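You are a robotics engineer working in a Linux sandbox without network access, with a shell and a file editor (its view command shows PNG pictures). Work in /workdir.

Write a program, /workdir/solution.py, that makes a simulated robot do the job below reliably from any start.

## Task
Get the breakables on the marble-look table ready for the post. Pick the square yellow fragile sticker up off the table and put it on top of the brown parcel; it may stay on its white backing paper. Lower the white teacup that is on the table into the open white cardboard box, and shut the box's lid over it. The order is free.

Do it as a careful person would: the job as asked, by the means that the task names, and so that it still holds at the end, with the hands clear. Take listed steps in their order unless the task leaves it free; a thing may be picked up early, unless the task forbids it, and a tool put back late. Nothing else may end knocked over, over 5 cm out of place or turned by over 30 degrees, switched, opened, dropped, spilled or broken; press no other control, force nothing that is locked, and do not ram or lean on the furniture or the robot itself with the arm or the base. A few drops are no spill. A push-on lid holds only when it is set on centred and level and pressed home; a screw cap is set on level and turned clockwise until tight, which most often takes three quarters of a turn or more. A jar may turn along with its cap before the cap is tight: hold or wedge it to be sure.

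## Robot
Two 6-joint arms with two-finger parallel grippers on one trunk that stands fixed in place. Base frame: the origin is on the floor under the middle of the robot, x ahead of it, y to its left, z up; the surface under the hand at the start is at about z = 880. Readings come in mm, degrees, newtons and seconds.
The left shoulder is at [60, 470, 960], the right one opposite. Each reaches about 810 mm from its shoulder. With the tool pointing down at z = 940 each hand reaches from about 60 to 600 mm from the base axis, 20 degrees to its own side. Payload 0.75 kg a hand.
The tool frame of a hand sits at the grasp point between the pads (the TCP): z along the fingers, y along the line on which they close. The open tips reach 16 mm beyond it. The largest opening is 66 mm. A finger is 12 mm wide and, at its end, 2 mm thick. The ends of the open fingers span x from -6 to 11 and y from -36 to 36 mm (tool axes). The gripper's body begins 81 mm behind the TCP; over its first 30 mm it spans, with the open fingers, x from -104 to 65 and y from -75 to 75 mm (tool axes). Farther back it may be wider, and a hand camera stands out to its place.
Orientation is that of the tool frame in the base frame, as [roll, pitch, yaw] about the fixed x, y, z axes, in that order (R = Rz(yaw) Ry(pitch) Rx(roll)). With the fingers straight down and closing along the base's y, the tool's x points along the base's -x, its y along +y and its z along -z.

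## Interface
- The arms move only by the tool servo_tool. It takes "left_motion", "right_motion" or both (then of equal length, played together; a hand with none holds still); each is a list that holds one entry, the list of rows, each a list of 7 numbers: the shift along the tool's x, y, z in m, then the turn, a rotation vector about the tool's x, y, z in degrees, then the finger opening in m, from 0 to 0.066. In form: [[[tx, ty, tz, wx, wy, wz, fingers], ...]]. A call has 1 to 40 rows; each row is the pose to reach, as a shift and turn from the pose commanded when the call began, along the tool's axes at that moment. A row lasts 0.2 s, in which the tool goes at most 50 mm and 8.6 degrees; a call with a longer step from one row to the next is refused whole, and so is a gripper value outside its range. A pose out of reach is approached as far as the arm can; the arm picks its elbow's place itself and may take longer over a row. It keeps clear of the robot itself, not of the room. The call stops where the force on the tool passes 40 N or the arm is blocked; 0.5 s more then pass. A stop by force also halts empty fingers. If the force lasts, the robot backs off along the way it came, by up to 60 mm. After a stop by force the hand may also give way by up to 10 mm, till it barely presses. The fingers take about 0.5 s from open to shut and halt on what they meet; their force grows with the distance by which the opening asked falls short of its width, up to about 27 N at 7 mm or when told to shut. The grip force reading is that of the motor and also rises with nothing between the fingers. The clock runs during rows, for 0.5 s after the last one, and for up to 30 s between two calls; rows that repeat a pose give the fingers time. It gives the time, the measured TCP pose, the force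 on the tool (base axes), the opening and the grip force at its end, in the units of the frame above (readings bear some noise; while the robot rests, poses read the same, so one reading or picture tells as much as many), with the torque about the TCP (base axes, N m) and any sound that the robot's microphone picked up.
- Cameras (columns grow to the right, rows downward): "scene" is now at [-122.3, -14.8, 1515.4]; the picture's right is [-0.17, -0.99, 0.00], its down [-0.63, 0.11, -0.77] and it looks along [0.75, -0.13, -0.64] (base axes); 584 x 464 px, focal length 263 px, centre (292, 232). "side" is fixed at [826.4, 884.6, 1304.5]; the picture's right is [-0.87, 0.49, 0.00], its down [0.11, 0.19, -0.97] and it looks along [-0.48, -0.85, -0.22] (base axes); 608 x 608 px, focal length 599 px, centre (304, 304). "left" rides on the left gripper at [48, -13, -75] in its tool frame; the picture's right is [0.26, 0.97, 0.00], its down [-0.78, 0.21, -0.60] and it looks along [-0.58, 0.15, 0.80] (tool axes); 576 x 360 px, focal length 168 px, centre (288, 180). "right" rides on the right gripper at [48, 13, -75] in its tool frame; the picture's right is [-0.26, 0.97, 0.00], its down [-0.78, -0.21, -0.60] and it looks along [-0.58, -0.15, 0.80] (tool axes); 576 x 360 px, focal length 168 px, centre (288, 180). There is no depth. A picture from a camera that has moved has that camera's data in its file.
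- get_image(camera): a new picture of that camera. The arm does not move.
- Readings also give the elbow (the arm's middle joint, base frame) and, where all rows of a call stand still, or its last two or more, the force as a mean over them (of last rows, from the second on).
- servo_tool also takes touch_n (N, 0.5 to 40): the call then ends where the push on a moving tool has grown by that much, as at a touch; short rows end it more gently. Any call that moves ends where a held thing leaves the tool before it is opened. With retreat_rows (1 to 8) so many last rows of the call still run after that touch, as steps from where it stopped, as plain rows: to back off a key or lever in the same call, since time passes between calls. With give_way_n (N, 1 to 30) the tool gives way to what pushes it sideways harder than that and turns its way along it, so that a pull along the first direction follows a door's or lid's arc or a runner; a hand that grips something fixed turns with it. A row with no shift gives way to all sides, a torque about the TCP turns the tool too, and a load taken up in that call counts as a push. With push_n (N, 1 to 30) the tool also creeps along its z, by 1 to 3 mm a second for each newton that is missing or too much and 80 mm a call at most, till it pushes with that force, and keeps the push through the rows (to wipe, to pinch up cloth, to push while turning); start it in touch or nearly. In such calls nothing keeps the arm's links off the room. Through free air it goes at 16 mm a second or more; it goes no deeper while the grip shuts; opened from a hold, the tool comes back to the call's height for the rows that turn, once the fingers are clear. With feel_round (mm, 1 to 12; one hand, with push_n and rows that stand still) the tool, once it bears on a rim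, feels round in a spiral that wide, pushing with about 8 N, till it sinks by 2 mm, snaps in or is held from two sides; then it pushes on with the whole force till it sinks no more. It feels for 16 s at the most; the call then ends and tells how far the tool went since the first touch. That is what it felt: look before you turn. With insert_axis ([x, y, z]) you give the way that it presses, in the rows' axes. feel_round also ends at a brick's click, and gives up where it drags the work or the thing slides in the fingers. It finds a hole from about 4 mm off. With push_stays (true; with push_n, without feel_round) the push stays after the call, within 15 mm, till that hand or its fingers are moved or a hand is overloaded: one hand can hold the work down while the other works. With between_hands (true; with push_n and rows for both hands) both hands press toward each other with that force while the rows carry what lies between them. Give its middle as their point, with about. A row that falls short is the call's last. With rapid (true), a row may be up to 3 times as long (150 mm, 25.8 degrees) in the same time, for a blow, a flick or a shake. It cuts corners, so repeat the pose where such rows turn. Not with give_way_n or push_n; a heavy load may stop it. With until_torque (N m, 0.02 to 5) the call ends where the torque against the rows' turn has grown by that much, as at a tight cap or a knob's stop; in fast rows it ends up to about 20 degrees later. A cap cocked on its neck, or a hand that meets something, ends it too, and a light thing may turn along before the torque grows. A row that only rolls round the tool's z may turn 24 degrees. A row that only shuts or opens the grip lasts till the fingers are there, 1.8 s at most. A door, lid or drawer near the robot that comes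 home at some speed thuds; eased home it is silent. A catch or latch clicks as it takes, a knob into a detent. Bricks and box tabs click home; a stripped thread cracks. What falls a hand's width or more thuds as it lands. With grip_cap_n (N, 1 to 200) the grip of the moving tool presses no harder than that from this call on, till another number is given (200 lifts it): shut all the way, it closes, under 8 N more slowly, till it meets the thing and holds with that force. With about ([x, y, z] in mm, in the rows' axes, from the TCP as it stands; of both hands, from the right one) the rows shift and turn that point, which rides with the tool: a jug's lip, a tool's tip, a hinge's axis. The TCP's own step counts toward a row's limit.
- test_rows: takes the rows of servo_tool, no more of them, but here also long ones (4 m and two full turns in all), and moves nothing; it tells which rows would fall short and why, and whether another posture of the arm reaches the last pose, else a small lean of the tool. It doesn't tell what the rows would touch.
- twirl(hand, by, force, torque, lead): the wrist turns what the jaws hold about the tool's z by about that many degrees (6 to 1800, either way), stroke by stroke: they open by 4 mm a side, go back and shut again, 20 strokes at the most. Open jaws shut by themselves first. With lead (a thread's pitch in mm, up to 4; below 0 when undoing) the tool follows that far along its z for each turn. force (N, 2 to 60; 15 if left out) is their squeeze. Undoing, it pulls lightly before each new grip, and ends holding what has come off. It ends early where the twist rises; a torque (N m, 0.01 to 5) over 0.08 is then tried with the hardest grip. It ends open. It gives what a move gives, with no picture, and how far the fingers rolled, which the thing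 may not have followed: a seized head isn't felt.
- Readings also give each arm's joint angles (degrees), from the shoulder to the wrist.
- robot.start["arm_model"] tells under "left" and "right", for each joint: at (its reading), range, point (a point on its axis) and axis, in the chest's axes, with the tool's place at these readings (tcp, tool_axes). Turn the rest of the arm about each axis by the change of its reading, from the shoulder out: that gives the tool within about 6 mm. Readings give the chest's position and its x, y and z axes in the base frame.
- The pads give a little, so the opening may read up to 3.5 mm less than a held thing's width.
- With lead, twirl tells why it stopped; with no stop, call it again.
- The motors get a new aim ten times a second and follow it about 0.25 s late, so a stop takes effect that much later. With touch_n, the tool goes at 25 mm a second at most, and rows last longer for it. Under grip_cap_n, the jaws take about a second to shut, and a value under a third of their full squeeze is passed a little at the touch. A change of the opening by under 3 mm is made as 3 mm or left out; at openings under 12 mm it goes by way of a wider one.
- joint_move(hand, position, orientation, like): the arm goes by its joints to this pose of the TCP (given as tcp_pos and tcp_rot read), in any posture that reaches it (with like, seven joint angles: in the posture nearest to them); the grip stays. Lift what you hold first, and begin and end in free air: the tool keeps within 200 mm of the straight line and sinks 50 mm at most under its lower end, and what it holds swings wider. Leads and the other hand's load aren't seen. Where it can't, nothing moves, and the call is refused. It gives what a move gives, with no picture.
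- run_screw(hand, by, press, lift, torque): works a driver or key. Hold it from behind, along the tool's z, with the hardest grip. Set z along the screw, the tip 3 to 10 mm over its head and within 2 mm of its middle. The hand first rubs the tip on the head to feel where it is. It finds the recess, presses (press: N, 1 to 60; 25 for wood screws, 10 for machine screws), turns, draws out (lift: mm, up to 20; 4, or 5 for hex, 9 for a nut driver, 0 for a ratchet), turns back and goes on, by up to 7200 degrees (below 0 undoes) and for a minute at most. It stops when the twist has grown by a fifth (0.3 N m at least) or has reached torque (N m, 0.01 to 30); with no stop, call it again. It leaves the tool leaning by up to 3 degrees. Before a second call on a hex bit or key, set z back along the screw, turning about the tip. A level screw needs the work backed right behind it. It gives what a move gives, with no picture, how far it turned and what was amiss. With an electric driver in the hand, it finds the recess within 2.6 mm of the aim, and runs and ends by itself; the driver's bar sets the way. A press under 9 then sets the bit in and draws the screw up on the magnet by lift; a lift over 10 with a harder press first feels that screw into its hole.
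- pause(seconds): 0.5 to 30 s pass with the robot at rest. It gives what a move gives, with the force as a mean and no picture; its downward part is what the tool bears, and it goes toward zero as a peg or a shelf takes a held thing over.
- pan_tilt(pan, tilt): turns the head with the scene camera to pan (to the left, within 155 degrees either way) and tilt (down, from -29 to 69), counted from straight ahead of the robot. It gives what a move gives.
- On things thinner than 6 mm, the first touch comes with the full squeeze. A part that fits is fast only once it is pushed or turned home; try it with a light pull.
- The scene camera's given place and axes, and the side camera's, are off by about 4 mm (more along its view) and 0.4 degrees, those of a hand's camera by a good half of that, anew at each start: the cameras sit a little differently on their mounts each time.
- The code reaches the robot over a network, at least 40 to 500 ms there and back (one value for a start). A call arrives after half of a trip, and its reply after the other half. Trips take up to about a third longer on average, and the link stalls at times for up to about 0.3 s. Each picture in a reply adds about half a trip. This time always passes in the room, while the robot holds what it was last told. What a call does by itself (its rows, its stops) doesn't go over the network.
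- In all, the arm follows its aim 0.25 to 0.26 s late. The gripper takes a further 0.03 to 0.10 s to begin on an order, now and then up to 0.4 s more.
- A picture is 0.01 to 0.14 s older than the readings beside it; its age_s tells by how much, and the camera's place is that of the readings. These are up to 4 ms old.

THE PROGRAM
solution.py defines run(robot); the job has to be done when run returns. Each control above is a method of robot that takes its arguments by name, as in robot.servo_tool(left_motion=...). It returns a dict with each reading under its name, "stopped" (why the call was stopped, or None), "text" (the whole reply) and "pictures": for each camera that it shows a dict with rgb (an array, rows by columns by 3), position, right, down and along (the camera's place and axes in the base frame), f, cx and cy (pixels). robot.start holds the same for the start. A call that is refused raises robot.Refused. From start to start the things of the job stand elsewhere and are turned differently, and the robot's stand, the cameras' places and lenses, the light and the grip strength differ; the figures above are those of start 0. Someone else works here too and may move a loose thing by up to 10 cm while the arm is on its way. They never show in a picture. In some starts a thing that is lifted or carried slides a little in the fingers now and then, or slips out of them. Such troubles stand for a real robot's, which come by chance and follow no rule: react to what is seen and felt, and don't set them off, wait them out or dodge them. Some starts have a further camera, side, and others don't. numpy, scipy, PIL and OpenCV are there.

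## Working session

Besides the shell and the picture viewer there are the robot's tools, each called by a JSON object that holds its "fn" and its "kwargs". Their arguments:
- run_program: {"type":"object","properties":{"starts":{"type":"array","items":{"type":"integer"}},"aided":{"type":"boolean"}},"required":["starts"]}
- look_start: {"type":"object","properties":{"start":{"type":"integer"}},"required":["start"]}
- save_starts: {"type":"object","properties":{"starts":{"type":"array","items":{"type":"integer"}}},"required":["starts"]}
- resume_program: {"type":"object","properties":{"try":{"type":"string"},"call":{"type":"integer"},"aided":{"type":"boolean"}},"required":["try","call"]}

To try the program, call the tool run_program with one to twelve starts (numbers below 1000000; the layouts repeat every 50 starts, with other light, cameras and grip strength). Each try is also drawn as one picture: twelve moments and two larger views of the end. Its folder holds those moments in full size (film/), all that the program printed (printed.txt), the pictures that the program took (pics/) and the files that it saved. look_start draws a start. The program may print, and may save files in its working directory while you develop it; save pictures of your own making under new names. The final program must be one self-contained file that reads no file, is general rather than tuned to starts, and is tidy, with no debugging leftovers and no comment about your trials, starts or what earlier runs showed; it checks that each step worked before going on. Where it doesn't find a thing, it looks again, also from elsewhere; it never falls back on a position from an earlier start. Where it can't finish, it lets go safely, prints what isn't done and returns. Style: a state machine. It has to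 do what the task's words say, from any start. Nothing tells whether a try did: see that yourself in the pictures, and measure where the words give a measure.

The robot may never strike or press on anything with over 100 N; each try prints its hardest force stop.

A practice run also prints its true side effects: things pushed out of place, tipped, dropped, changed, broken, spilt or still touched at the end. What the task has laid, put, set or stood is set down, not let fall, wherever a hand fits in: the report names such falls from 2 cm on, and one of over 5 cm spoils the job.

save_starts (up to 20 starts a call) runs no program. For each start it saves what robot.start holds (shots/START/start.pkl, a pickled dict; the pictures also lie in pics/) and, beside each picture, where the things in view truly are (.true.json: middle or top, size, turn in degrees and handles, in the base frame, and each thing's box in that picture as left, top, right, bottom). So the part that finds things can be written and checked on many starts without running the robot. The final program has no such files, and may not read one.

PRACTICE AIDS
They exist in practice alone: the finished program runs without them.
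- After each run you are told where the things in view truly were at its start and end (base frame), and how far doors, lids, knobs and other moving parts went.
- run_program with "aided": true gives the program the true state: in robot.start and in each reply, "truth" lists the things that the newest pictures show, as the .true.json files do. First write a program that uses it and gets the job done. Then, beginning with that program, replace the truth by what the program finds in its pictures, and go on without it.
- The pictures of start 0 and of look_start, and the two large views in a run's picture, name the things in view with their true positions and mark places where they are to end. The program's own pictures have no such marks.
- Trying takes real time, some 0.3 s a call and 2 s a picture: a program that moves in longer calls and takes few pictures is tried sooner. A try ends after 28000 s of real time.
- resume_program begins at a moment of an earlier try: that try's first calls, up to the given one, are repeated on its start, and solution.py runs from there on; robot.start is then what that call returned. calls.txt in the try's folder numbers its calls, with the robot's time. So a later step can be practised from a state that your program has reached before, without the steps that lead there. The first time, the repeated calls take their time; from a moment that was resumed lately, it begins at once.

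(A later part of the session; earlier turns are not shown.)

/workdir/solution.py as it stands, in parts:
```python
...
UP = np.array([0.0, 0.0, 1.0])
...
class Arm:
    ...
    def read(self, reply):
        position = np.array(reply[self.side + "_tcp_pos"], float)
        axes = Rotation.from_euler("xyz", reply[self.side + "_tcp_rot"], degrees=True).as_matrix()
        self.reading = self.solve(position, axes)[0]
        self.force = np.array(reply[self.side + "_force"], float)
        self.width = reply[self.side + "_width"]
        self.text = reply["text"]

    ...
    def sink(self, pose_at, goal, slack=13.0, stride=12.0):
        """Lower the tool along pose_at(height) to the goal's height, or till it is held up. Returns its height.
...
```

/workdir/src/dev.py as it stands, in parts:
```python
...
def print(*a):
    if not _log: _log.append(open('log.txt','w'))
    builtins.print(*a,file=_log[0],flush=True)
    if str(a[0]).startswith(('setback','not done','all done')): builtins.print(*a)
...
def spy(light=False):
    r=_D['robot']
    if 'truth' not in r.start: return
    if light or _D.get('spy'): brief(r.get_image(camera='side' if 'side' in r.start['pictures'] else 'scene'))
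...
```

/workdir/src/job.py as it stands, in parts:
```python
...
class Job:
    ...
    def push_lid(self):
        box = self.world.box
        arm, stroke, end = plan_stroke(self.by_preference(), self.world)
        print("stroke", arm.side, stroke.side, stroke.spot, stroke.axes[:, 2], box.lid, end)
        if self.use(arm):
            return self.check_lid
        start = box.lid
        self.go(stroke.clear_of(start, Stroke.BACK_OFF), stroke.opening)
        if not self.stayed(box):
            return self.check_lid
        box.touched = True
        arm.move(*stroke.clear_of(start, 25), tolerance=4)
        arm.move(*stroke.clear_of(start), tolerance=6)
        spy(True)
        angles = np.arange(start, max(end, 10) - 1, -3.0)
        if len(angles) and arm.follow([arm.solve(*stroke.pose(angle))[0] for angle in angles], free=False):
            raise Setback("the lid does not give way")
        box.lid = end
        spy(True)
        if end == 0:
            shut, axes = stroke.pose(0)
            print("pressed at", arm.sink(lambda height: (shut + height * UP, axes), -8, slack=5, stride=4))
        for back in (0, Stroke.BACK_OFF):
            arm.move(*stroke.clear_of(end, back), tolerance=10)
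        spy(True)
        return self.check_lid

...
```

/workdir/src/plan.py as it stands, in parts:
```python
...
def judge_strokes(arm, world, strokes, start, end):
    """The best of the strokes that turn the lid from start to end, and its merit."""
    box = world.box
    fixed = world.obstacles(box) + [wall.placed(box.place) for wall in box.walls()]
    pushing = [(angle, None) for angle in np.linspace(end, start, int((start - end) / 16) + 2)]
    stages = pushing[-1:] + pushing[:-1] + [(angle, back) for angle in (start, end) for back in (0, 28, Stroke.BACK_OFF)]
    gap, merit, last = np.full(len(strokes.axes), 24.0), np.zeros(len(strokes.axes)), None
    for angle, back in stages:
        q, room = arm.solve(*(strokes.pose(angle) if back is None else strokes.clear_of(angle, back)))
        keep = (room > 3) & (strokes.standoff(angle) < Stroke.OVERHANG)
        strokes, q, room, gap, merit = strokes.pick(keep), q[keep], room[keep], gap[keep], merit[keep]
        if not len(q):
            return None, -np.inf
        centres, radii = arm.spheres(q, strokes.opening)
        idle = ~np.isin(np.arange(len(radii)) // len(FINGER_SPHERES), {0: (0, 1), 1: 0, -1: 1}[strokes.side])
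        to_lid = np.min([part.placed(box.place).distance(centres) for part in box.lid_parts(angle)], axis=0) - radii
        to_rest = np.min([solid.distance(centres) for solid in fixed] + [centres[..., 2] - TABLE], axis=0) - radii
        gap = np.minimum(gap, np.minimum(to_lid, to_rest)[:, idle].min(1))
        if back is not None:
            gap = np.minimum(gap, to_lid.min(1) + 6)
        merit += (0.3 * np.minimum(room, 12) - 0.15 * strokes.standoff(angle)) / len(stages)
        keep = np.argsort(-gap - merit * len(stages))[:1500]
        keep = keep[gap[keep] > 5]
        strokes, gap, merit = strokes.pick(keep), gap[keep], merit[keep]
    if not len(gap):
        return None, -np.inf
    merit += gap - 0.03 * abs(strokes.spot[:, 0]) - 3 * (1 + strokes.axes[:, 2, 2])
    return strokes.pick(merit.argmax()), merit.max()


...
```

```bash
cd /workdir && cp -r src src_bak8 && python3 - <<'P'
import re
s=open('src/job.py').read()
s=s.replace('''            print("pressed at", arm.sink(lambda height: (shut + height * UP, axes), -8, slack=5, stride=4))
''','''            arm.sink(lambda height: (shut + height * UP, axes), -8, slack=5, stride=4)
''')
out=[]
for l in s.split('\n'):
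    t=l.strip()
    if t.startswith('spy(') or re.match(r'print\("(descent|set down at|stroke|lid gauged|pinch|touch|laying)"',t):
        l+='  # dev'
    out.append(l)
open('src/job.py','w').write('\n'.join(out))
s=open('src/plan.py').read()
s=s.replace("gap, merit, last = np.full(len(strokes.axes), 24.0), np.zeros(len(strokes.axes)), None","gap, merit = np.full(len(strokes.axes), 24.0), np.zeros(len(strokes.axes))")
open('src/plan.py','w').write(s)
P
cat > build.sh <<'E'
#!/bin/bash
cd /workdir; python3 - "$@" <<'P'
import sys
parts=[open(f'src/{f}.py').read().rstrip('\n') for f in 'head geom things arm vision world plan job'.split()]
s='\n\n\n'.join(parts)+'\n'
if 'dev' not in sys.argv[1:]: s=''.join(l for l in s.splitlines(True) if not l.rstrip().endswith('# dev'))
for extra in sys.argv[1:]: s+=open('src/dev.py' if extra=='dev' else extra).read()
open('solution.py','w').write(s)
P
python3 -m py_compile solution.py
E
./build.sh; grep -n "print\|spy\|dev" solution.py; awk 'length>125' solution.py | wc -l; python3 -m pyflakes solution.py 2>&1 | head; cat brief.sh; cat lg.sh
```

```text
1319:            print("state:", state.__name__)
1326:                print("setback:", trouble)
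1330:        print("not done: " + ", ".join(missing) if missing else "all done")
1425:            print("the %s has slipped out of the fingers" % world.held.name)
4
python3.13: No module named pyflakes
#!/bin/bash
# brief.sh RUN : states, setbacks and key numbers per start
for f in /workdir/runs/$1_*/log.txt; do echo "== $(basename $(dirname $f))"; grep -E "^(state|descent|setback|set down|pressed|lid gauged|touch|stroke|pinch|the )|RESUME" $f | sed -E 's/state: //; s/array//g; s/(\.[0-9])[0-9]+/\1/g; s/ +/ /g; s/.*RESUME.*/RESUME/; s/\. / /g; s/[()]//g' | cut -c1-${2:-70} | tr '\n' ';'; echo; done
#!/bin/bash
# lg.sh run [from-pattern] [width]
sed -n "/${2:-eyes}/,\$p" /workdir/runs/$1/log.txt | sed -E 's/ +/ /g; s/\[ /[/g; s/\. / /g; s/\.\]/]/g; s/ ?c=\[[^]]*\]//; s/score //; s/share //; s/ [0-9.]+s$//' | cut -c1-${3:-170}
```

{"fn": "run_program", "kwargs": {"starts": [300,301,302], "aided": true}}

```text
start 300: the program ran to its end; ended at 249 s after 137 calls; force stops 0; side effects: none; picture: runs/031_start300/film.png
truly, at the start (base frame, mm): fragile sticker middle [550.0, 20.0, 883.0], its own corners [[598.0, 71.0, 884.0], [500.0, 66.0, 895.0], [502.0, -32.0, 884.0], [601.0, -27.0, 893.0]], 100% lying open; small parcel middle [368.0, 88.0, 927.0], turned -82.0 degrees; teacup middle [304.0, -414.0, 911.0], turned -144.0 degrees; white mailer box top [602.0, -355.0, 882.0], turned 171.0 degrees; white mailer box lid middle [589.0, -437.0, 1033.0], turned to 105.0 degrees (shut 0.0, open 115.0); mailer box middle [602.0, -355.0, 917.0], turned 171.0 degrees
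truly, at the end (base frame, mm): fragile sticker middle [371.0, 80.0, 978.0], its own corners [[435.0, 49.0, 979.0], [398.0, 137.0, 998.0], [309.0, 112.0, 978.0], [341.0, 18.0, 986.0]], 100% lying open; small parcel middle [368.0, 87.0, 927.0], turned -82.0 degrees; teacup middle [605.0, -357.0, 914.0], turned -149.0 degrees; white mailer box lid middle [604.0, -341.0, 953.0], turned to -0.0 degrees (shut 0.0, open 115.0); mailer box middle [602.0, -355.0, 917.0], turned 171.0 degrees
truly, parts that move: white mailer box lid turns from 0 (shut) to 115 (open) degrees: 105 at the start, -0 to 105 on the way, -0 at the end
state: survey
state: choose
state: find_box
state: find_handle
state: take_cup
state: carry_cup
state: lower_cup
state: check_cup
state: push_lid
state: check_lid
state: survey
state: choose
state: find_parcel
state: find_sticker
state: find_sticker
state: slide_sticker
state: find_sticker
state: take_sticker
state: carry_sticker
state: lay_sticker
state: check_sticker
state: choose
all done

start 301: the program ran to its end; ended at 256 s after 122 calls; force stops 0; side effects: none; picture: runs/031_start301/film.png
truly, at the start (base frame, mm): fragile sticker middle [500.0, 20.0, 883.0], its own corners [[548.0, 71.0, 884.0], [450.0, 66.0, 895.0], [452.0, -31.0, 884.0], [551.0, -27.0, 893.0]], 100% lying open; small parcel middle [367.0, 208.0, 927.0], turned 2.0 degrees; teacup middle [310.0, -310.0, 911.0], turned 109.0 degrees; white mailer box top [340.0, -107.0, 882.0], turned 136.0 degrees; white mailer box lid middle [283.0, -167.0, 1033.0], turned to 105.0 degrees (shut 0.0, open 115.0); mailer box middle [340.0, -107.0, 917.0], turned 136.0 degrees; white backing paper middle [500.0, 20.0, 883.0], its own corners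 [[550.0, 73.0, 885.0], [448.0, 68.0, 895.0], [450.0, -33.0, 885.0], [553.0, -29.0, 894.0]], 100% lying open; roll of warning tape middle [628.0, 440.0, 904.0], turned -90.0 degrees
truly, at the end (base frame, mm): fragile sticker middle [371.0, 212.0, 978.0], its own corners [[439.0, 195.0, 979.0], [384.0, 270.0, 1000.0], [302.0, 230.0, 979.0], [354.0, 146.0, 987.0]], 100% lying open; small parcel middle [367.0, 206.0, 927.0], turned 2.0 degrees; teacup middle [329.0, -106.0, 914.0], turned -81.0 degrees; white mailer box lid middle [350.0, -97.0, 953.0], turned to -0.0 degrees (shut 0.0, open 115.0); white backing paper middle [371.0, 212.0, 978.0], its own corners [[442.0, 194.0, 979.0], [384.0, 272.0, 1003.0], [300.0, 231.0, 979.0], [353.0, 143.0, 988.0]], 100% lying open
truly, parts that move: white mailer box lid turns from 0 (shut) to 115 (open) degrees: 105 at the start, -0 to 105 on the way, -0 at the end
state: survey
state: choose
state: find_box
state: find_handle
state: take_cup
state: carry_cup
state: lower_cup
state: check_cup
state: push_lid
state: check_lid
state: survey
state: choose
state: find_parcel
state: find_sticker
state: slide_sticker
state: find_sticker
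state: take_sticker
state: carry_sticker
state: lay_sticker
state: check_sticker
state: choose
all done

start 302: the program ran to its end; ended at 199 s after 108 calls; force stops 0; side effects: none; picture: runs/031_start302/film.png
truly, at the start (base frame, mm): fragile sticker middle [500.0, -30.0, 883.0], its own corners [[548.0, 21.0, 884.0], [450.0, 16.0, 895.0], [452.0, -81.0, 884.0], [551.0, -77.0, 893.0]], 100% lying open; small parcel middle [446.0, -169.0, 927.0], turned -73.0 degrees; teacup middle [267.0, -344.0, 911.0], turned 32.0 degrees; white mailer box top [573.0, -469.0, 882.0], turned 5.0 degrees; white mailer box lid middle [565.0, -386.0, 1033.0], turned to 105.0 degrees (shut 0.0, open 115.0)
truly, at the end (base frame, mm): fragile sticker middle [450.0, -171.0, 977.0], its own corners [[482.0, -108.0, 981.0], [392.0, -140.0, 991.0], [417.0, -233.0, 979.0], [511.0, -202.0, 986.0]], 100% lying open; small parcel middle [446.0, -169.0, 927.0], turned -73.0 degrees; teacup middle [585.0, -471.0, 914.0], turned -30.0 degrees; white mailer box lid middle [576.0, -483.0, 953.0], turned to -0.0 degrees (shut 0.0, open 115.0); white backing paper middle [450.0, -171.0, 977.0], its own corners [[483.0, -106.0, 981.0], [390.0, -139.0, 993.0], [416.0, -236.0, 979.0], [514.0, -203.0, 987.0]], 100% lying open; mailer box middle [574.0, -469.0, 917.0], turned 5.0 degrees
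truly, parts that move: white mailer box lid turns from 0 (shut) to 115 (open) degrees: 105 at the start, -0 to 105 on the way, -0 at the end
state: survey
state: choose
state: find_box
state: find_handle
state: take_cup
state: carry_cup
state: lower_cup
state: check_cup
state: push_lid
state: check_lid
state: survey
state: choose
state: find_parcel
state: find_sticker
state: take_sticker
state: carry_sticker
state: lay_sticker
state: check_sticker
state: choose
all done
```

```bash
cd /workdir && cp solution.py final_v1.py && ls runs/031_start300 && ./build.sh dev
```

```text
calls.txt
film
film.png
pics
printed.txt
solution.py
```

{"fn": "run_program", "kwargs": {"starts": [303,304,305,306,309,311,312,314,315,316,320,322], "aided": true}}

```text
start 303: the program ran to its end; ended at 280 s after 158 calls; force stops 0; side effects: none; picture: runs/032_start303/film.png
truly, at the start (base frame, mm): fragile sticker middle [550.0, 170.0, 883.0], its own corners [[598.0, 221.0, 884.0], [500.0, 216.0, 895.0], [502.0, 118.0, 884.0], [601.0, 123.0, 893.0]], 100% lying open; small parcel middle [390.0, 202.0, 927.0], turned 96.0 degrees; teacup middle [339.0, -209.0, 911.0], turned 74.0 degrees; white mailer box top [517.0, -284.0, 882.0], turned -70.0 degrees; white mailer box lid middle [595.0, -255.0, 1033.0], turned to 105.0 degrees (shut 0.0, open 115.0); mailer box middle [517.0, -284.0, 917.0], turned -70.0 degrees
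truly, at the end (base frame, mm): fragile sticker middle [393.0, 197.0, 977.0], its own corners [[449.0, 155.0, 979.0], [430.0, 250.0, 994.0], [336.0, 239.0, 979.0], [352.0, 141.0, 987.0]], 100% lying open; small parcel middle [390.0, 201.0, 927.0], turned 96.0 degrees; white mailer box lid middle [504.0, -289.0, 953.0], turned to -0.0 degrees (shut 0.0, open 115.0); white backing paper middle [393.0, 197.0, 978.0], its own corners [[451.0, 154.0, 979.0], [431.0, 252.0, 996.0], [334.0, 241.0, 979.0], [350.0, 139.0, 988.0]], 100% lying open; mailer box middle [517.0, -284.0, 917.0], turned -70.0 degrees
truly, parts that move: white mailer box lid turns from 0 (shut) to 115 (open) degrees: 105 at the start, -0 to 105 on the way, -0 at the end
all done

start 304: the program ran to its end; ended at 451 s after 240 calls; force stops 4, the hardest at 41 N; side effects: parcel was pushed out of place; parcel is still touched; backing is still touched; sticker is still touched; picture: runs/032_start304/film.png
truly, at the start (base frame, mm): fragile sticker middle [550.0, 20.0, 883.0], its own corners [[598.0, 71.0, 884.0], [500.0, 66.0, 895.0], [502.0, -32.0, 884.0], [601.0, -27.0, 893.0]], 100% lying open; small parcel middle [389.0, 98.0, 927.0], turned -159.0 degrees; teacup middle [307.0, -373.0, 911.0], turned 170.0 degrees; white mailer box top [542.0, -324.0, 882.0], turned 134.0 degrees; white mailer box lid middle [482.0, -382.0, 1033.0], turned to 105.0 degrees (shut 0.0, open 115.0); mailer box middle [542.0, -324.0, 917.0], turned 134.0 degrees
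truly, at the end (base frame, mm): fragile sticker middle [191.0, -41.0, 896.0], its own corners [[258.0, -20.0, 891.0], [173.0, 23.0, 916.0], [125.0, -63.0, 904.0], [213.0, -108.0, 895.0]], 100% lying open; small parcel middle [197.0, 259.0, 910.0], turned -154.0 degrees; teacup middle [101.0, -286.0, 31.0], turned -104.0 degrees; white mailer box lid middle [477.0, -387.0, 1031.0], turned to 110.2 degrees (shut 0.0, open 115.0); white backing paper middle [191.0, -41.0, 896.0], its own corners [[261.0, -20.0, 891.0], [172.0, 25.0, 917.0], [122.0, -63.0, 904.0], [213.0, -110.0, 895.0]], 100% lying open; mailer box middle [542.0, -324.0, 917.0], turned 134.0 degrees
truly, parts that move: white mailer box lid turns from 0 (shut) to 115 (open) degrees: 105 at the start, 105 to 110.2 on the way, 110.2 at the end
setback: the right arm met something on its way
setback: no place to look at the cup from
setback: no place to look at the cup from
setback: no place to look at the cup from
setback: no place to look at the cup from
setback: no place to look at the cup from
setback: the parcel is not seen well enough
setback: the parcel is not seen well enough
setback: row 12 steps farther than a row can; nothing moved
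setback: row 14 steps farther than a row can; nothing moved
setback: row 14 steps farther than a row can; nothing moved
setback: row 14 steps farther than a row can; nothing moved
setback: row 14 steps farther than a row can; nothing moved
setback: row 14 steps farther than a row can; nothing moved
setback: row 14 steps farther than a row can; nothing moved
setback: row 14 steps farther than a row can; nothing moved
setback: row 14 steps farther than a row can; nothing moved
setback: row 14 steps farther than a row can; nothing moved
setback: row 14 steps farther than a row can; nothing moved
setback: row 14 steps farther than a row can; nothing moved
setback: row 14 steps farther than a row can; nothing moved
setback: row 14 steps farther than a row can; nothing moved
setback: row 14 steps farther than a row can; nothing moved
setback: row 14 steps farther than a row can; nothing moved
not done: the cup in the box, the lid shut, the sticker on the parcel

start 305: the program ran to its end; ended at 222 s after 140 calls; force stops 2, the hardest at 40 N; side effects: none; picture: runs/032_start305/film.png
truly, at the start (base frame, mm): fragile sticker middle [500.0, 220.0, 883.0], its own corners [[548.0, 271.0, 884.0], [450.0, 266.0, 895.0], [452.0, 169.0, 884.0], [551.0, 173.0, 893.0]], 100% lying open; small parcel middle [305.0, 327.0, 927.0], turned -137.0 degrees; teacup middle [268.0, -207.0, 911.0], turned -68.0 degrees; white mailer box top [409.0, -24.0, 882.0], turned -114.0 degrees; white mailer box lid middle [485.0, -58.0, 1033.0], turned to 105.0 degrees (shut 0.0, open 115.0); white backing paper middle [500.0, 220.0, 883.0], its own corners [[550.0, 273.0, 885.0], [448.0, 268.0, 895.0], [450.0, 167.0, 885.0], [553.0, 171.0, 894.0]], 100%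 lying open; mailer box middle [409.0, -24.0, 917.0], turned -114.0 degrees
truly, at the end (base frame, mm): fragile sticker middle [305.0, 306.0, 977.0], its own corners [[375.0, 305.0, 979.0], [305.0, 349.0, 1001.0], [234.0, 308.0, 979.0], [304.0, 238.0, 987.0]], 100% lying open; small parcel middle [305.0, 326.0, 927.0], turned -137.0 degrees; white mailer box lid middle [398.0, -16.0, 953.0], turned to -0.0 degrees (shut 0.0, open 115.0); white backing paper middle [305.0, 306.0, 978.0], its own corners [[378.0, 305.0, 979.0], [304.0, 348.0, 1003.0], [232.0, 308.0, 979.0], [304.0, 235.0, 988.0]], 100% lying open
truly, parts that move: white mailer box lid turns from 0 (shut) to 115 (open) degrees: 105 at the start, -0 to 105.1 on the way, -0 at the end
all done

start 306: the program ran to its end; ended at 279 s after 163 calls; force stops 0; side effects: none; picture: runs/032_start306/film.png
truly, at the start (base frame, mm): fragile sticker middle [550.0, 20.0, 883.0], its own corners [[598.0, 71.0, 884.0], [500.0, 66.0, 895.0], [502.0, -32.0, 884.0], [601.0, -27.0, 893.0]], 100% lying open; small parcel middle [408.0, -30.0, 927.0], turned -159.0 degrees; teacup middle [368.0, -424.0, 911.0], turned -178.0 degrees; white mailer box top [636.0, -252.0, 882.0], turned 22.0 degrees; white mailer box lid middle [605.0, -175.0, 1033.0], turned to 105.0 degrees (shut 0.0, open 115.0)
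truly, at the end (base frame, mm): fragile sticker middle [416.0, -38.0, 977.0], its own corners [[486.0, -44.0, 981.0], [418.0, 27.0, 991.0], [346.0, -32.0, 979.0], [410.0, -107.0, 985.0]], 100% lying open; small parcel middle [409.0, -29.0, 927.0], turned -159.0 degrees; white mailer box lid middle [641.0, -265.0, 953.0], turned to -0.0 degrees (shut 0.0, open 115.0)
truly, parts that move: white mailer box lid turns from 0 (shut) to 115 (open) degrees: 105 at the start, -0 to 105 on the way, -0 at the end
setback: the sticker is not seen well enough
all done

start 309: the program ran to its end; ended at 325 s after 173 calls; force stops 0; side effects: none; picture: runs/032_start309/film.png
truly, at the start (base frame, mm): fragile sticker middle [500.0, -30.0, 883.0], its own corners [[548.0, 21.0, 884.0], [450.0, 16.0, 895.0], [452.0, -81.0, 884.0], [551.0, -77.0, 893.0]], 100% lying open; small parcel middle [424.0, 135.0, 927.0], turned -125.0 degrees; teacup middle [282.0, -360.0, 911.0], turned 68.0 degrees; white mailer box top [504.0, -232.0, 882.0], turned -26.0 degrees; white mailer box lid middle [540.0, -157.0, 1033.0], turned to 105.0 degrees (shut 0.0, open 115.0); mailer box middle [504.0, -232.0, 917.0], turned -26.0 degrees; white backing paper middle [500.0, -30.0, 883.0], its own corners [[550.0, 23.0, 885.0], [448.0, 18.0, 895.0], [450.0, -84.0, 885.0], [553.0, -79.0, 894.0]], 100% lying open
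truly, at the end (base frame, mm): fragile sticker middle [427.0, 136.0, 977.0], its own corners [[419.0, 206.0, 979.0], [364.0, 130.0, 995.0], [434.0, 66.0, 979.0], [495.0, 144.0, 987.0]], 100% lying open; small parcel middle [424.0, 135.0, 927.0], turned -125.0 degrees; white mailer box lid middle [498.0, -244.0, 953.0], turned to -0.0 degrees (shut 0.0, open 115.0); white backing paper middle [427.0, 136.0, 977.0], its own corners [[419.0, 209.0, 979.0], [362.0, 129.0, 997.0], [435.0, 64.0, 979.0], [498.0, 145.0, 988.0]], 100% lying open; mailer box middle [504.0, -232.0, 917.0], turned -26.0 degrees
truly, parts that move: white mailer box lid turns from 0 (shut) to 115 (open) degrees: 105 at the start, -0 to 105 on the way, -0 at the end
all done

start 311: the program ran to its end; ended at 278 s after 165 calls; force stops 0; side effects: none; picture: runs/032_start311/film.png
truly, at the start (base frame, mm): fragile sticker middle [500.0, 20.0, 883.0], its own corners [[548.0, 71.0, 884.0], [450.0, 66.0, 895.0], [452.0, -31.0, 884.0], [551.0, -27.0, 893.0]], 100% lying open; small parcel middle [303.0, 19.0, 927.0], turned 92.0 degrees; teacup middle [303.0, -369.0, 911.0], turned -144.0 degrees; white mailer box top [609.0, -332.0, 882.0], turned -64.0 degrees; white mailer box lid middle [683.0, -295.0, 1033.0], turned to 105.0 degrees (shut 0.0, open 115.0); mailer box middle [609.0, -332.0, 917.0], turned -64.0 degrees
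truly, at the end (base frame, mm): fragile sticker middle [296.0, 19.0, 977.0], its own corners [[357.0, -18.0, 980.0], [328.0, 75.0, 993.0], [236.0, 55.0, 979.0], [261.0, -41.0, 985.0]], 100% lying open; small parcel middle [303.0, 19.0, 927.0], turned 92.0 degrees; white mailer box lid middle [598.0, -338.0, 953.0], turned to -0.0 degrees (shut 0.0, open 115.0)
truly, parts that move: white mailer box lid turns from 0 (shut) to 115 (open) degrees: 105 at the start, -0 to 105 on the way, -0 at the end
all done

start 312: the program ran to its end; ended at 231 s after 130 calls; force stops 1, the hardest at 40 N; side effects: none; picture: runs/032_start312/film.png
truly, at the start (base frame, mm): fragile sticker middle [500.0, 120.0, 883.0], its own corners [[548.0, 171.0, 884.0], [450.0, 166.0, 895.0], [452.0, 69.0, 884.0], [551.0, 73.0, 893.0]], 100% lying open; small parcel middle [392.0, 313.0, 927.0], turned -110.0 degrees; teacup middle [273.0, -261.0, 911.0], turned 75.0 degrees; white mailer box lid middle [443.0, -88.0, 1033.0], turned to 105.0 degrees (shut 0.0, open 115.0)
truly, at the end (base frame, mm): fragile sticker middle [395.0, 327.0, 983.0], its own corners [[364.0, 390.0, 974.0], [337.0, 304.0, 1007.0], [426.0, 266.0, 996.0], [458.0, 357.0, 974.0]], 100% lying open; small parcel middle [393.0, 314.0, 927.0], turned -110.0 degrees; white mailer box lid middle [524.0, -40.0, 953.0], turned to -0.0 degrees (shut 0.0, open 115.0); white backing paper middle [395.0, 327.0, 983.0], its own corners [[363.0, 392.0, 974.0], [336.0, 304.0, 1009.0], [428.0, 263.0, 997.0], [461.0, 358.0, 974.0]], 100% lying open
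truly, parts that move: white mailer box lid turns from 0 (shut) to 115 (open) degrees: 105 at the start, -0 to 105 on the way, -0 at the end
all done

start 314: the program ran to its end; ended at 249 s after 155 calls; force stops 0; side effects: none; picture: runs/032_start314/film.png
truly, at the start (base frame, mm): fragile sticker middle [500.0, -30.0, 883.0], its own corners [[548.0, 21.0, 884.0], [450.0, 16.0, 895.0], [452.0, -81.0, 884.0], [551.0, -77.0, 893.0]], 100% lying open; small parcel middle [319.0, -136.0, 927.0], turned 105.0 degrees; teacup middle [323.0, -375.0, 911.0], turned 169.0 degrees; white mailer box top [547.0, -484.0, 882.0], turned 3.0 degrees; white mailer box lid middle [542.0, -401.0, 1033.0], turned to 105.0 degrees (shut 0.0, open 115.0); mailer box middle [547.0, -484.0, 917.0], turned 3.0 degrees
truly, at the end (base frame, mm): fragile sticker middle [321.0, -121.0, 977.0], its own corners [[354.0, -60.0, 980.0], [260.0, -89.0, 985.0], [287.0, -183.0, 983.0], [379.0, -149.0, 992.0]], 100% lying open; small parcel middle [320.0, -135.0, 927.0], turned 105.0 degrees; white mailer box lid middle [548.0, -498.0, 953.0], turned to -0.0 degrees (shut 0.0, open 115.0); mailer box middle [547.0, -484.0, 917.0], turned 3.0 degrees; white backing paper middle [321.0, -121.0, 977.0], its own corners [[355.0, -57.0, 980.0], [257.0, -88.0, 985.0], [286.0, -185.0, 984.0], [382.0, -149.0, 994.0]], 100% lying open
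truly, parts that move: white mailer box lid turns from 0 (shut) to 115 (open) degrees: 105 at the start, -0 to 105 on the way, -0 at the end
setback: the fingers missed the sticker
all done

start 315: the program ran to its end; ended at 263 s after 127 calls; force stops 0; side effects: none; picture: runs/032_start315/film.png
truly, at the start (base frame, mm): fragile sticker middle [500.0, 220.0, 883.0], its own corners [[548.0, 271.0, 884.0], [450.0, 266.0, 895.0], [452.0, 169.0, 884.0], [551.0, 173.0, 893.0]], 100% lying open; small parcel middle [341.0, 202.0, 927.0], turned -40.0 degrees; teacup middle [263.0, -233.0, 911.0], turned 81.0 degrees; white mailer box lid middle [476.0, -97.0, 1033.0], turned to 105.0 degrees (shut 0.0, open 115.0); mailer box middle [557.0, -115.0, 917.0], turned 78.0 degrees; white backing paper middle [500.0, 220.0, 883.0], its own corners [[550.0, 273.0, 885.0], [448.0, 268.0, 895.0], [450.0, 166.0, 885.0], [553.0, 171.0, 894.0]], 100% lying open
truly, at the end (base frame, mm): fragile sticker middle [339.0, 213.0, 978.0], its own corners [[406.0, 236.0, 978.0], [318.0, 271.0, 998.0], [273.0, 190.0, 978.0], [362.0, 148.0, 987.0]], 100% lying open; small parcel middle [342.0, 202.0, 927.0], turned -40.0 degrees; white mailer box lid middle [570.0, -119.0, 953.0], turned to -0.0 degrees (shut 0.0, open 115.0); white backing paper middle [339.0, 213.0, 978.0], its own corners [[409.0, 237.0, 979.0], [317.0, 273.0, 1000.0], [270.0, 189.0, 979.0], [363.0, 145.0, 988.0]], 100% lying open
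truly, parts that move: white mailer box lid turns from 0 (shut) to 115 (open) degrees: 105 at the start, -0 to 105 on the way, -0 at the end
all done

start 316: the program ran to its end; ended at 218 s after 122 calls; force stops 0; side effects: none; picture: runs/032_start316/film.png
truly, at the start (base frame, mm): fragile sticker middle [500.0, -30.0, 883.0], its own corners [[548.0, 21.0, 884.0], [450.0, 16.0, 895.0], [452.0, -81.0, 884.0], [551.0, -77.0, 893.0]], 100% lying open; small parcel middle [294.0, -62.0, 927.0], turned 121.0 degrees; teacup middle [402.0, -527.0, 911.0], turned -82.0 degrees; white mailer box top [499.0, -266.0, 882.0], turned -10.0 degrees; white mailer box lid middle [513.0, -184.0, 1033.0], turned to 105.0 degrees (shut 0.0, open 115.0); mailer box middle [499.0, -266.0, 917.0], turned -10.0 degrees
truly, at the end (base frame, mm): fragile sticker middle [280.0, -74.0, 977.0], its own corners [[350.0, -81.0, 981.0], [284.0, -8.0, 989.0], [210.0, -68.0, 979.0], [274.0, -143.0, 986.0]], 100% lying open; small parcel middle [295.0, -63.0, 927.0], turned 120.0 degrees; white mailer box lid middle [497.0, -280.0, 953.0], turned to -0.0 degrees (shut 0.0, open 115.0); mailer box middle [499.0, -266.0, 917.0], turned -10.0 degrees
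truly, parts that move: white mailer box lid turns from 0 (shut) to 115 (open) degrees: 105 at the start, -0 to 105 on the way, -0 at the end
all done

start 320: the program ran to its end; ended at 212 s after 118 calls; force stops 0; side effects: none; picture: runs/032_start320/film.png
truly, at the start (base frame, mm): fragile sticker middle [550.0, 70.0, 883.0], its own corners [[598.0, 121.0, 884.0], [500.0, 116.0, 895.0], [502.0, 18.0, 884.0], [601.0, 23.0, 893.0]], 100% lying open; small parcel middle [404.0, -76.0, 927.0], turned 108.0 degrees; teacup middle [364.0, -289.0, 911.0], turned 34.0 degrees; white mailer box top [558.0, -368.0, 882.0], turned -145.0 degrees; white mailer box lid middle [605.0, -436.0, 1033.0], turned to 105.0 degrees (shut 0.0, open 115.0); mailer box middle [558.0, -368.0, 917.0], turned -145.0 degrees
truly, at the end (base frame, mm): fragile sticker middle [401.0, -89.0, 977.0], its own corners [[467.0, -65.0, 983.0], [375.0, -29.0, 991.0], [335.0, -114.0, 979.0], [425.0, -154.0, 984.0]], 100% lying open; small parcel middle [404.0, -76.0, 927.0], turned 108.0 degrees; white mailer box lid middle [552.0, -356.0, 953.0], turned to -0.0 degrees (shut 0.0, open 115.0); mailer box middle [560.0, -368.0, 917.0], turned -145.0 degrees
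truly, parts that move: white mailer box lid turns from 0 (shut) to 115 (open) degrees: 105 at the start, -0 to 105 on the way, -0 at the end
all done

start 322: the program ran to its end; ended at 200 s after 116 calls; force stops 0; side effects: none; picture: runs/032_start322/film.png
truly, at the start (base frame, mm): fragile sticker middle [500.0, 20.0, 883.0], its own corners [[548.0, 71.0, 884.0], [450.0, 66.0, 895.0], [452.0, -31.0, 884.0], [551.0, -27.0, 893.0]], 100% lying open; small parcel middle [348.0, -39.0, 927.0], turned -11.0 degrees; teacup middle [255.0, -298.0, 911.0], turned 62.0 degrees; white mailer box top [555.0, -244.0, 882.0], turned 1.0 degrees; white mailer box lid middle [554.0, -161.0, 1033.0], turned to 105.0 degrees (shut 0.0, open 115.0); mailer box middle [555.0, -244.0, 917.0], turned 1.0 degrees
truly, at the end (base frame, mm): fragile sticker middle [342.0, -41.0, 983.0], its own corners [[402.0, -8.0, 997.0], [305.0, 13.0, 997.0], [281.0, -75.0, 974.0], [375.0, -102.0, 993.0]], 100% lying open; small parcel middle [349.0, -41.0, 927.0], turned -10.0 degrees; white mailer box lid middle [556.0, -257.0, 953.0], turned to -0.0 degrees (shut 0.0, open 115.0)
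truly, parts that move: white mailer box lid turns from 0 (shut) to 115 (open) degrees: 105 at the start, -0 to 105 on the way, -0 at the end
all done
```

```bash
cd /workdir && ./lg.sh 032_start304 eyes 190 | head -120
```

```text
eyes [array([3.2, 1.2, -8.3]), array([-1.2, 2 , 0.4])]
state: survey
 [r t: 3.2] n=13 p=[276.3 -471.5 1201.8] q=[-1 -9 72 1 117 -1] F=[10.2 0.8 12.7] w=65.9 
 sight scene parcel* [384.8 93.2 21.8] 0.82 1.00 err [-4.2 -4.8 0.8] chg 0
 sight scene box* [539.4 -327.2 133.6] 0.77 1.00 err [-2.5 -3.2 -0.2] chg 0
 sight scene tape* [690.1 430.2 -0 ] 0.87 1.00 err None chg 0
 sight scene cup* [320.6 -378 -0 ] 0.78 1.00 err [0.8 -2.7 -0 ] chg 0
 sight scene sticker* [541.3 14.7 49.3] 0.82 0.70 err [-8.7 -5.3 -88.1] chg 0
state: choose
state: find_box
 [r t: 12.6] n=18 p=[465.3 -267.1 1125.5] q=[39 27 51 -31 97 17] F=[18.1 13.8 12 ] w=65.9 
 sight right box [537.4 -325.5 132.7] 0.93 1.00 err [-4.6 -1.5 -1.1] chg [-0.1 -0.1 0.1 1.6 0.9 -0.9]
 sight right cup NONE [319.8 -375.3 170 ]
 sight scene parcel [384.8 93.2 21.8] 0.83 1.00 err [-4.2 -4.8 0.8] chg 0
 sight scene tape [690.2 430.2 -0 ] 0.87 1.00 err None chg 0
 sight scene cup [320.5 -378.1 -0 ] 0.78 1.00 err [0.7 -2.9 -0 ] chg 0
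 sight scene sticker [541.3 14.6 49.3] 0.81 0.71 err [-8.7 -5.4 -88.1] chg 0
state: find_handle
 [r t: 17.7] n=20 p=[332.8 -413.7 1041.5] q=[1 -7 102 15 82 -20] F=[13.3 1.3 5.8] w=65.9 
 sight right cup [313.9 -374.6 0 ] 0.94 1.00 err [-5.9 0.6 0 ] chg [-0.2 0.2 -0.2 -0 -0.2 -0.4]
 sight right box [542.3 -322.2 133.9] 0.79 0.90 err [0.4 1.8 0.1] chg [-0.2 -0.1 -0.4 0.2 -0.5 -0.9]
 sight scene parcel [384.8 93.2 21.8] 0.82 1.00 err [-4.2 -4.8 0.8] chg 0
 sight scene box [539.8 -326.9 133.9] 0.79 0.97 err [-2.2 -2.8 0.1] chg 0
 sight scene tape [690.3 430.3 -0 ] 0.87 1.00 err None chg 0
 sight scene sticker [541.3 14.7 49.3] 0.81 0.71 err [-8.7 -5.3 -88 ] chg 0
state: take_cup
descent [62.1 7.9 -0.9 12.6 1.4 146.8 15.2]
 [r t: 32.9] n=13 p=[299.5 -409.2 997.3] q=[18 -14 116 -5 71 57] F=[11.8 2 5.4] w=30.1 
 sight right cup [319.1 -374.6 170 ] 0.89 0.82 err [-0.7 0.7 0 ] chg [0 0.2 0.1 0.1 -0 -0.1]
 sight right box [542.1 -322.6 134.2] 0.74 0.34 err [0.2 1.4 0.5] chg [0.1 0 0.1 0.1 -0.1 -0 ]
 sight scene parcel [384.8 93.2 21.8] 0.82 1.00 err [-4.2 -4.8 0.8] chg 0
 sight scene box [539.8 -326.8 134 ] 0.78 1.00 err [-2.1 -2.8 0.2] chg 0
 sight scene tape [690.2 430.2 -0 ] 0.87 1.00 err None chg 0
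 sight scene sticker [541.4 14.6 49.3] 0.81 0.71 err [-8.6 -5.4 -88.1] chg 0
 [r t: 34.6] n=4 p=[297.6 -408 970.9] q=[19 -12 120 -6 66 59] F=[1.4 -1.5 7.5] w=30.1 
 sight right cup [318.6 -374.6 170 ] 0.91 0.74 err [-1.2 0.7 0 ] chg [-0 0.1 -0 0 -0 0 ]
 sight right box NONE [541.9 -324 133.8]
 sight scene parcel [384.8 93.2 21.8] 0.82 1.00 err [-4.2 -4.8 0.8] chg 0
 sight scene box [539.7 -326.8 133.9] 0.78 1.00 err [-2.2 -2.8 0.1] chg 0
 sight scene tape [690.2 430.3 -0 ] 0.87 1.00 err None chg 0
 sight scene sticker [541.3 14.6 49.3] 0.81 0.71 err [-8.7 -5.4 -88.1] chg 0
 [r t: 35.7] n=1 p=[296 -406.6 965.3] q=[19 -12 121 -5 65 59] F=[2.8 1.3 7 ] w=30.1 
 [r t: 36.9] n=3 p=[295.8 -406.7 953.8] q=[19 -11 123 -6 62 59] F=[1 1.2 7.5] w=30.1 
 [r t: 38.1] n=3 p=[297 -406.2 944.5] q=[19 -10 124 -5 60 59] F=[0.8 1 7.7] w=30.1 
 [r t: 39.3] n=3 p=[296.3 -406.3 938.2] q=[19 -10 125 -6 58 59] F=[0.9 0.5 8 ] w=30.1 
 [r t: 40.5] n=3 p=[296.1 -406.3 935.3] q=[19 -10 125 -6 58 59] F=[1.2 -0.8 7.5] w=30.1 
 [r t: 41.6] n=3 p=[296 -406.4 932.4] q=[19 -9 126 -6 57 59] F=[1.6 -0.5 7.4] w=30.1 
 [r t: 43.2] n=4 p=[296.1 -406.3 931.9] q=[19 -9 126 -6 57 59] F=[-1.9 0.9 8 ] w=2.9 
 [r t: 45.2] n=7 p=[294.1 -407.9 959 ] q=[19 -12 122 -5 63 58] F=[1 1.9 -12.7] w=2.6 
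 TRUTH y=169 t=4 | c=[542,-324,917] y=134 t=0 | lid 105.0
state: carry_cup
 [r t: 47.6] n=49 p=[307.2 -405.2 1046.3] q=[19 -13 106 -5 81 57] F=[0.8 2 3.7] w=0.0 ['stopped in row 5 (right hand): the held thing left the tool; the commanded pose is now the measured on
setback: the right arm met something on its way
state: recover
 [r t: 48.4] n=1 p=[307.3 -406.9 1046.4] q=[19 -13 106 -6 81 57] F=[2.6 -0.1 1 ] w=0.0 ['heard: thud']
the cup has slipped out of the fingers
 [r t: 50.0] n=4 p=[307.3 -407 1046.4] q=[19 -13 106 -6 81 58] F=[1.6 1.4 -0.4] w=16.0 
 [r t: 51.3] n=4 p=[306.9 -408 1078.2] q=[19 -13 100 -6 87 58] F=[-6.1 -3.9 -9.9] w=16.0 
state: survey
 [r t: 53.9] n=10 p=[279.6 -470.4 1201.1] q=[0 -9 71 -1 117 1] F=[-8.7 1.5 -14.2] w=65.9 
 sight scene parcel [384.8 93.2 21.8] 0.81 1.00 err [-4.2 -4.8 0.8] chg 0
 sight scene box [539.2 -327.1 133.7] 0.77 1.00 err [-2.7 -3.1 -0.1] chg 0
 sight scene tape [690.2 430.2 -0 ] 0.87 1.00 err None chg 0
 sight scene cup NONE [104.1 -273.4 -104 ]
 sight scene sticker [541.3 14.7 49.2] 0.82 0.70 err [-8.7 -5.3 -88.1] chg 0
state: choose
state: find_box
 sight scene parcel [390 99.9 20.4] 0.85 1.00 err [1 1.9 -0.6] chg 0
 sight scene box [543.9 -321.7 134.1] 0.81 0.90 err [2 2.3 0.4] chg 0
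 sight scene tape [700.7 440.5 -0 ] 0.89 1.00 err None chg 0
 sight scene cup NONE [104.1 -273.4 -104 ]
 sight scene sticker [547.5 20.7 48.4] 0.80 0.68 err [-2.5 0.7 -89 ] chg 0
 sight scene parcel [384 91.3 21.6] 0.83 1.00 err [-5 -6.7 0.6] chg 0
 sight scene box [538.2 -327.8 133.5] 0.74 1.00 err [-3.7 -3.8 -0.2] chg 0
 sight scene tape [687.5 427.7 -0 ] 0.87 1.00 err None chg 0
 sight scene cup NONE [104.1 -273.4 -104 ]
 sight scene sticker [540.2 13.7 48.7] 0.83 0.70 err [-9.8 -6.3 -88.6] chg 0
 sight scene parcel [386 95.9 21.4] 0.83 1.00 err [-3 -2.1 0.4] chg 0
 sight scene box [539.9 -324.3 133.7] 0.81 1.00 err [-2.1 -0.3 -0.1] chg 0
 sight scene tape [693.4 434.5 -0 ] 0.89 1.00 err None chg 0
 sight scene cup NONE [104.1 -273.4 -104 ]
 sight scene sticker [542.5 17.4 48.9] 0.80 0.68 err [-7.5 -2.6 -88.4] chg 0
 sight scene parcel [389.3 95.3 21.4] 0.84 1.00 err [0.3 -2.7 0.4] chg 0
 sight scene box [543.5 -326.3 134 ] 0.80 1.00 err [1.5 -2.3 0.2] chg 0
 sight scene tape [698.3 434.4 -0 ] 0.87 1.00 err None chg 0
 sight scene cup NONE [104.1 -273.4 -104 ]
 sight scene sticker [545.9 16.1 49.1] 0.80 0.71 err [-4.1 -3.9 -88.3] chg 0
 [r t: 69.7] n=35 p=[444.3 -372.1 1226.4] q=[14 -1 68 0 74 175] F=[-11 -3.7 -12.3] w=65.9 ['right hand out of reach, approached as far as the arm can: row 35 (row 35: joint 6 at its end (1 i
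 sight right parcel [388.3 106.3 19.2] 0.90 0.44 err [-0.7 8.3 -1.8] chg [-0.1 -0.2 0.4 1.9 0.6 -0.2]
 sight right box [541.2 -323.9 133.3] 0.85 0.88 err [-0.8 0.2 -0.5] chg [0.1 0.3 -0.7 1.2 0.2 -1 ]
 sight right tape [695.6 436.3 -0 ] 0.89 1.00 err None chg [0.1 -0.5 -0.1 1.5 0.4 -1.3]
 sight right cup NONE [104.1 -273.4 -104 ]
 sight right sticker [546.1 17.5 46.2] 0.76 1.00 err [-3.9 -2.5 88.8] chg [0.1 -0.6 -0.3 1.2 0.7 -1.4]
 [r t: 72.9] n=12 p=[357.9 -208.1 1218.5] q=[41 -1 70 1 73 175] F=[10.4 8.1 12.6] w=65.9 ['right hand out of reach, approached as far as the arm can: row 10 (row 10: joint 6 at its end (1 is
 sight right parcel [388.9 95.8 20.8] 0.90 1.00 err [-0.1 -2.2 -0.2] chg [0.1 -0.6 -0.5 1 0.9 -0.8]
 sight right box NONE [541.9 -324 133.8]
 sight right tape NONE None
 sight right cup NONE [104.1 -273.4 -104 ]
 sight right sticker [545.9 16.2 46.5] 0.88 1.00 err [-4.1 -3.8 89.1] chg [0.2 -0.5 -0.3 1.3 0.6 -0.8]
 [r t: 80.3] n=30 p=[299.9 -514.8 1200.6] q=[-7 -5 68 -5 116 -5] F=[4.3 1 -1.9] w=65.9 
 [l t: 88.8] n=40 p=[443 370.2 1227.4] q=[-15 -1 68 0 74 175] F=[-9.5 3.3 -8.8] w=65.9 ['left hand out of reach, approached as far as the arm can: row 40 (row 40: joint 6 at its end (1 is at
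 sight left parcel NONE [389 98 -159]
 sight left box [542.6 -324.1 134 ] 0.83 0.74 err [0.7 -0.1 0.2] chg [0.2 -0.2 -0 0.6 0.4 -0.6]
 sight left tape [692.8 431.6 -0 ] 0.93 1.00 err [-4.2 -8.4 -0 ] chg [-0.1 -0.2 -0.1 -0.3 0.4 0.2]
 sight left cup* [685 438.2 0 ] 0.76 0.90 err [580.8 711.5 0 ] chg [0 0.4 0.4 -0.1 -0 -0.2]
 sight left sticker [541.4 15.8 49.2] 0.80 0.89 err [-8.6 -4.2 -88.2] chg [-0 -0 -0.1 -0 0.2 0.3]
 [l t: 98.0] n=39 p=[268.9 458.7 1202.6] q=[-1 -11 72 -3 118 -5] F=[9.4 -1.4 8.7] w=65.9 
 [r t: 103.0] n=20 p=[489.5 -310.5 1119.6] q=[34 26 54 -32 94 15] F=[19.6 12.6 10.8] w=65.9 
 sight right box [542.1 -322.4 133.6] 0.91 0.83 err [0.2 1.6 -0.2] chg [0 0.1 0.1 1.3 0.2 -1.3]
 sight scene parcel [389.4 95.3 21.4] 0.84 1.00 err [0.4 -2.7 0.4] chg 0
 sight scene tape [699.2 434.8 -0 ] 0.82 0.68 err None chg 0
 sight scene cup NONE [104.1 -273.4 -104 ]
 sight scene sticker [545.8 16.1 49 ] 0.80 0.71 err [-4.2 -3.9 -88.4] chg 0
state: find_handle
setback: no place to look at the cup from
state: recover
 [r t: 104.5] n=1 p=[499.1 -342.7 1107.5] q=[30 26 56 -32 93 13] F=[9.4 7 8.7] w=65.9 
 [r t: 105.9] n=4 p=[499.2 -343.1 1107 ] q=[30 26 56 -32 93 13] F=[8.6 6.4 7.6] w=65.9 
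 [r t: 107.3] n=4 p=[500.7 -349.2 1127.7] q=[29 27 52 -34 96 9] F=[-18 -10.3 -12.5] w=65.9 
state: survey
```

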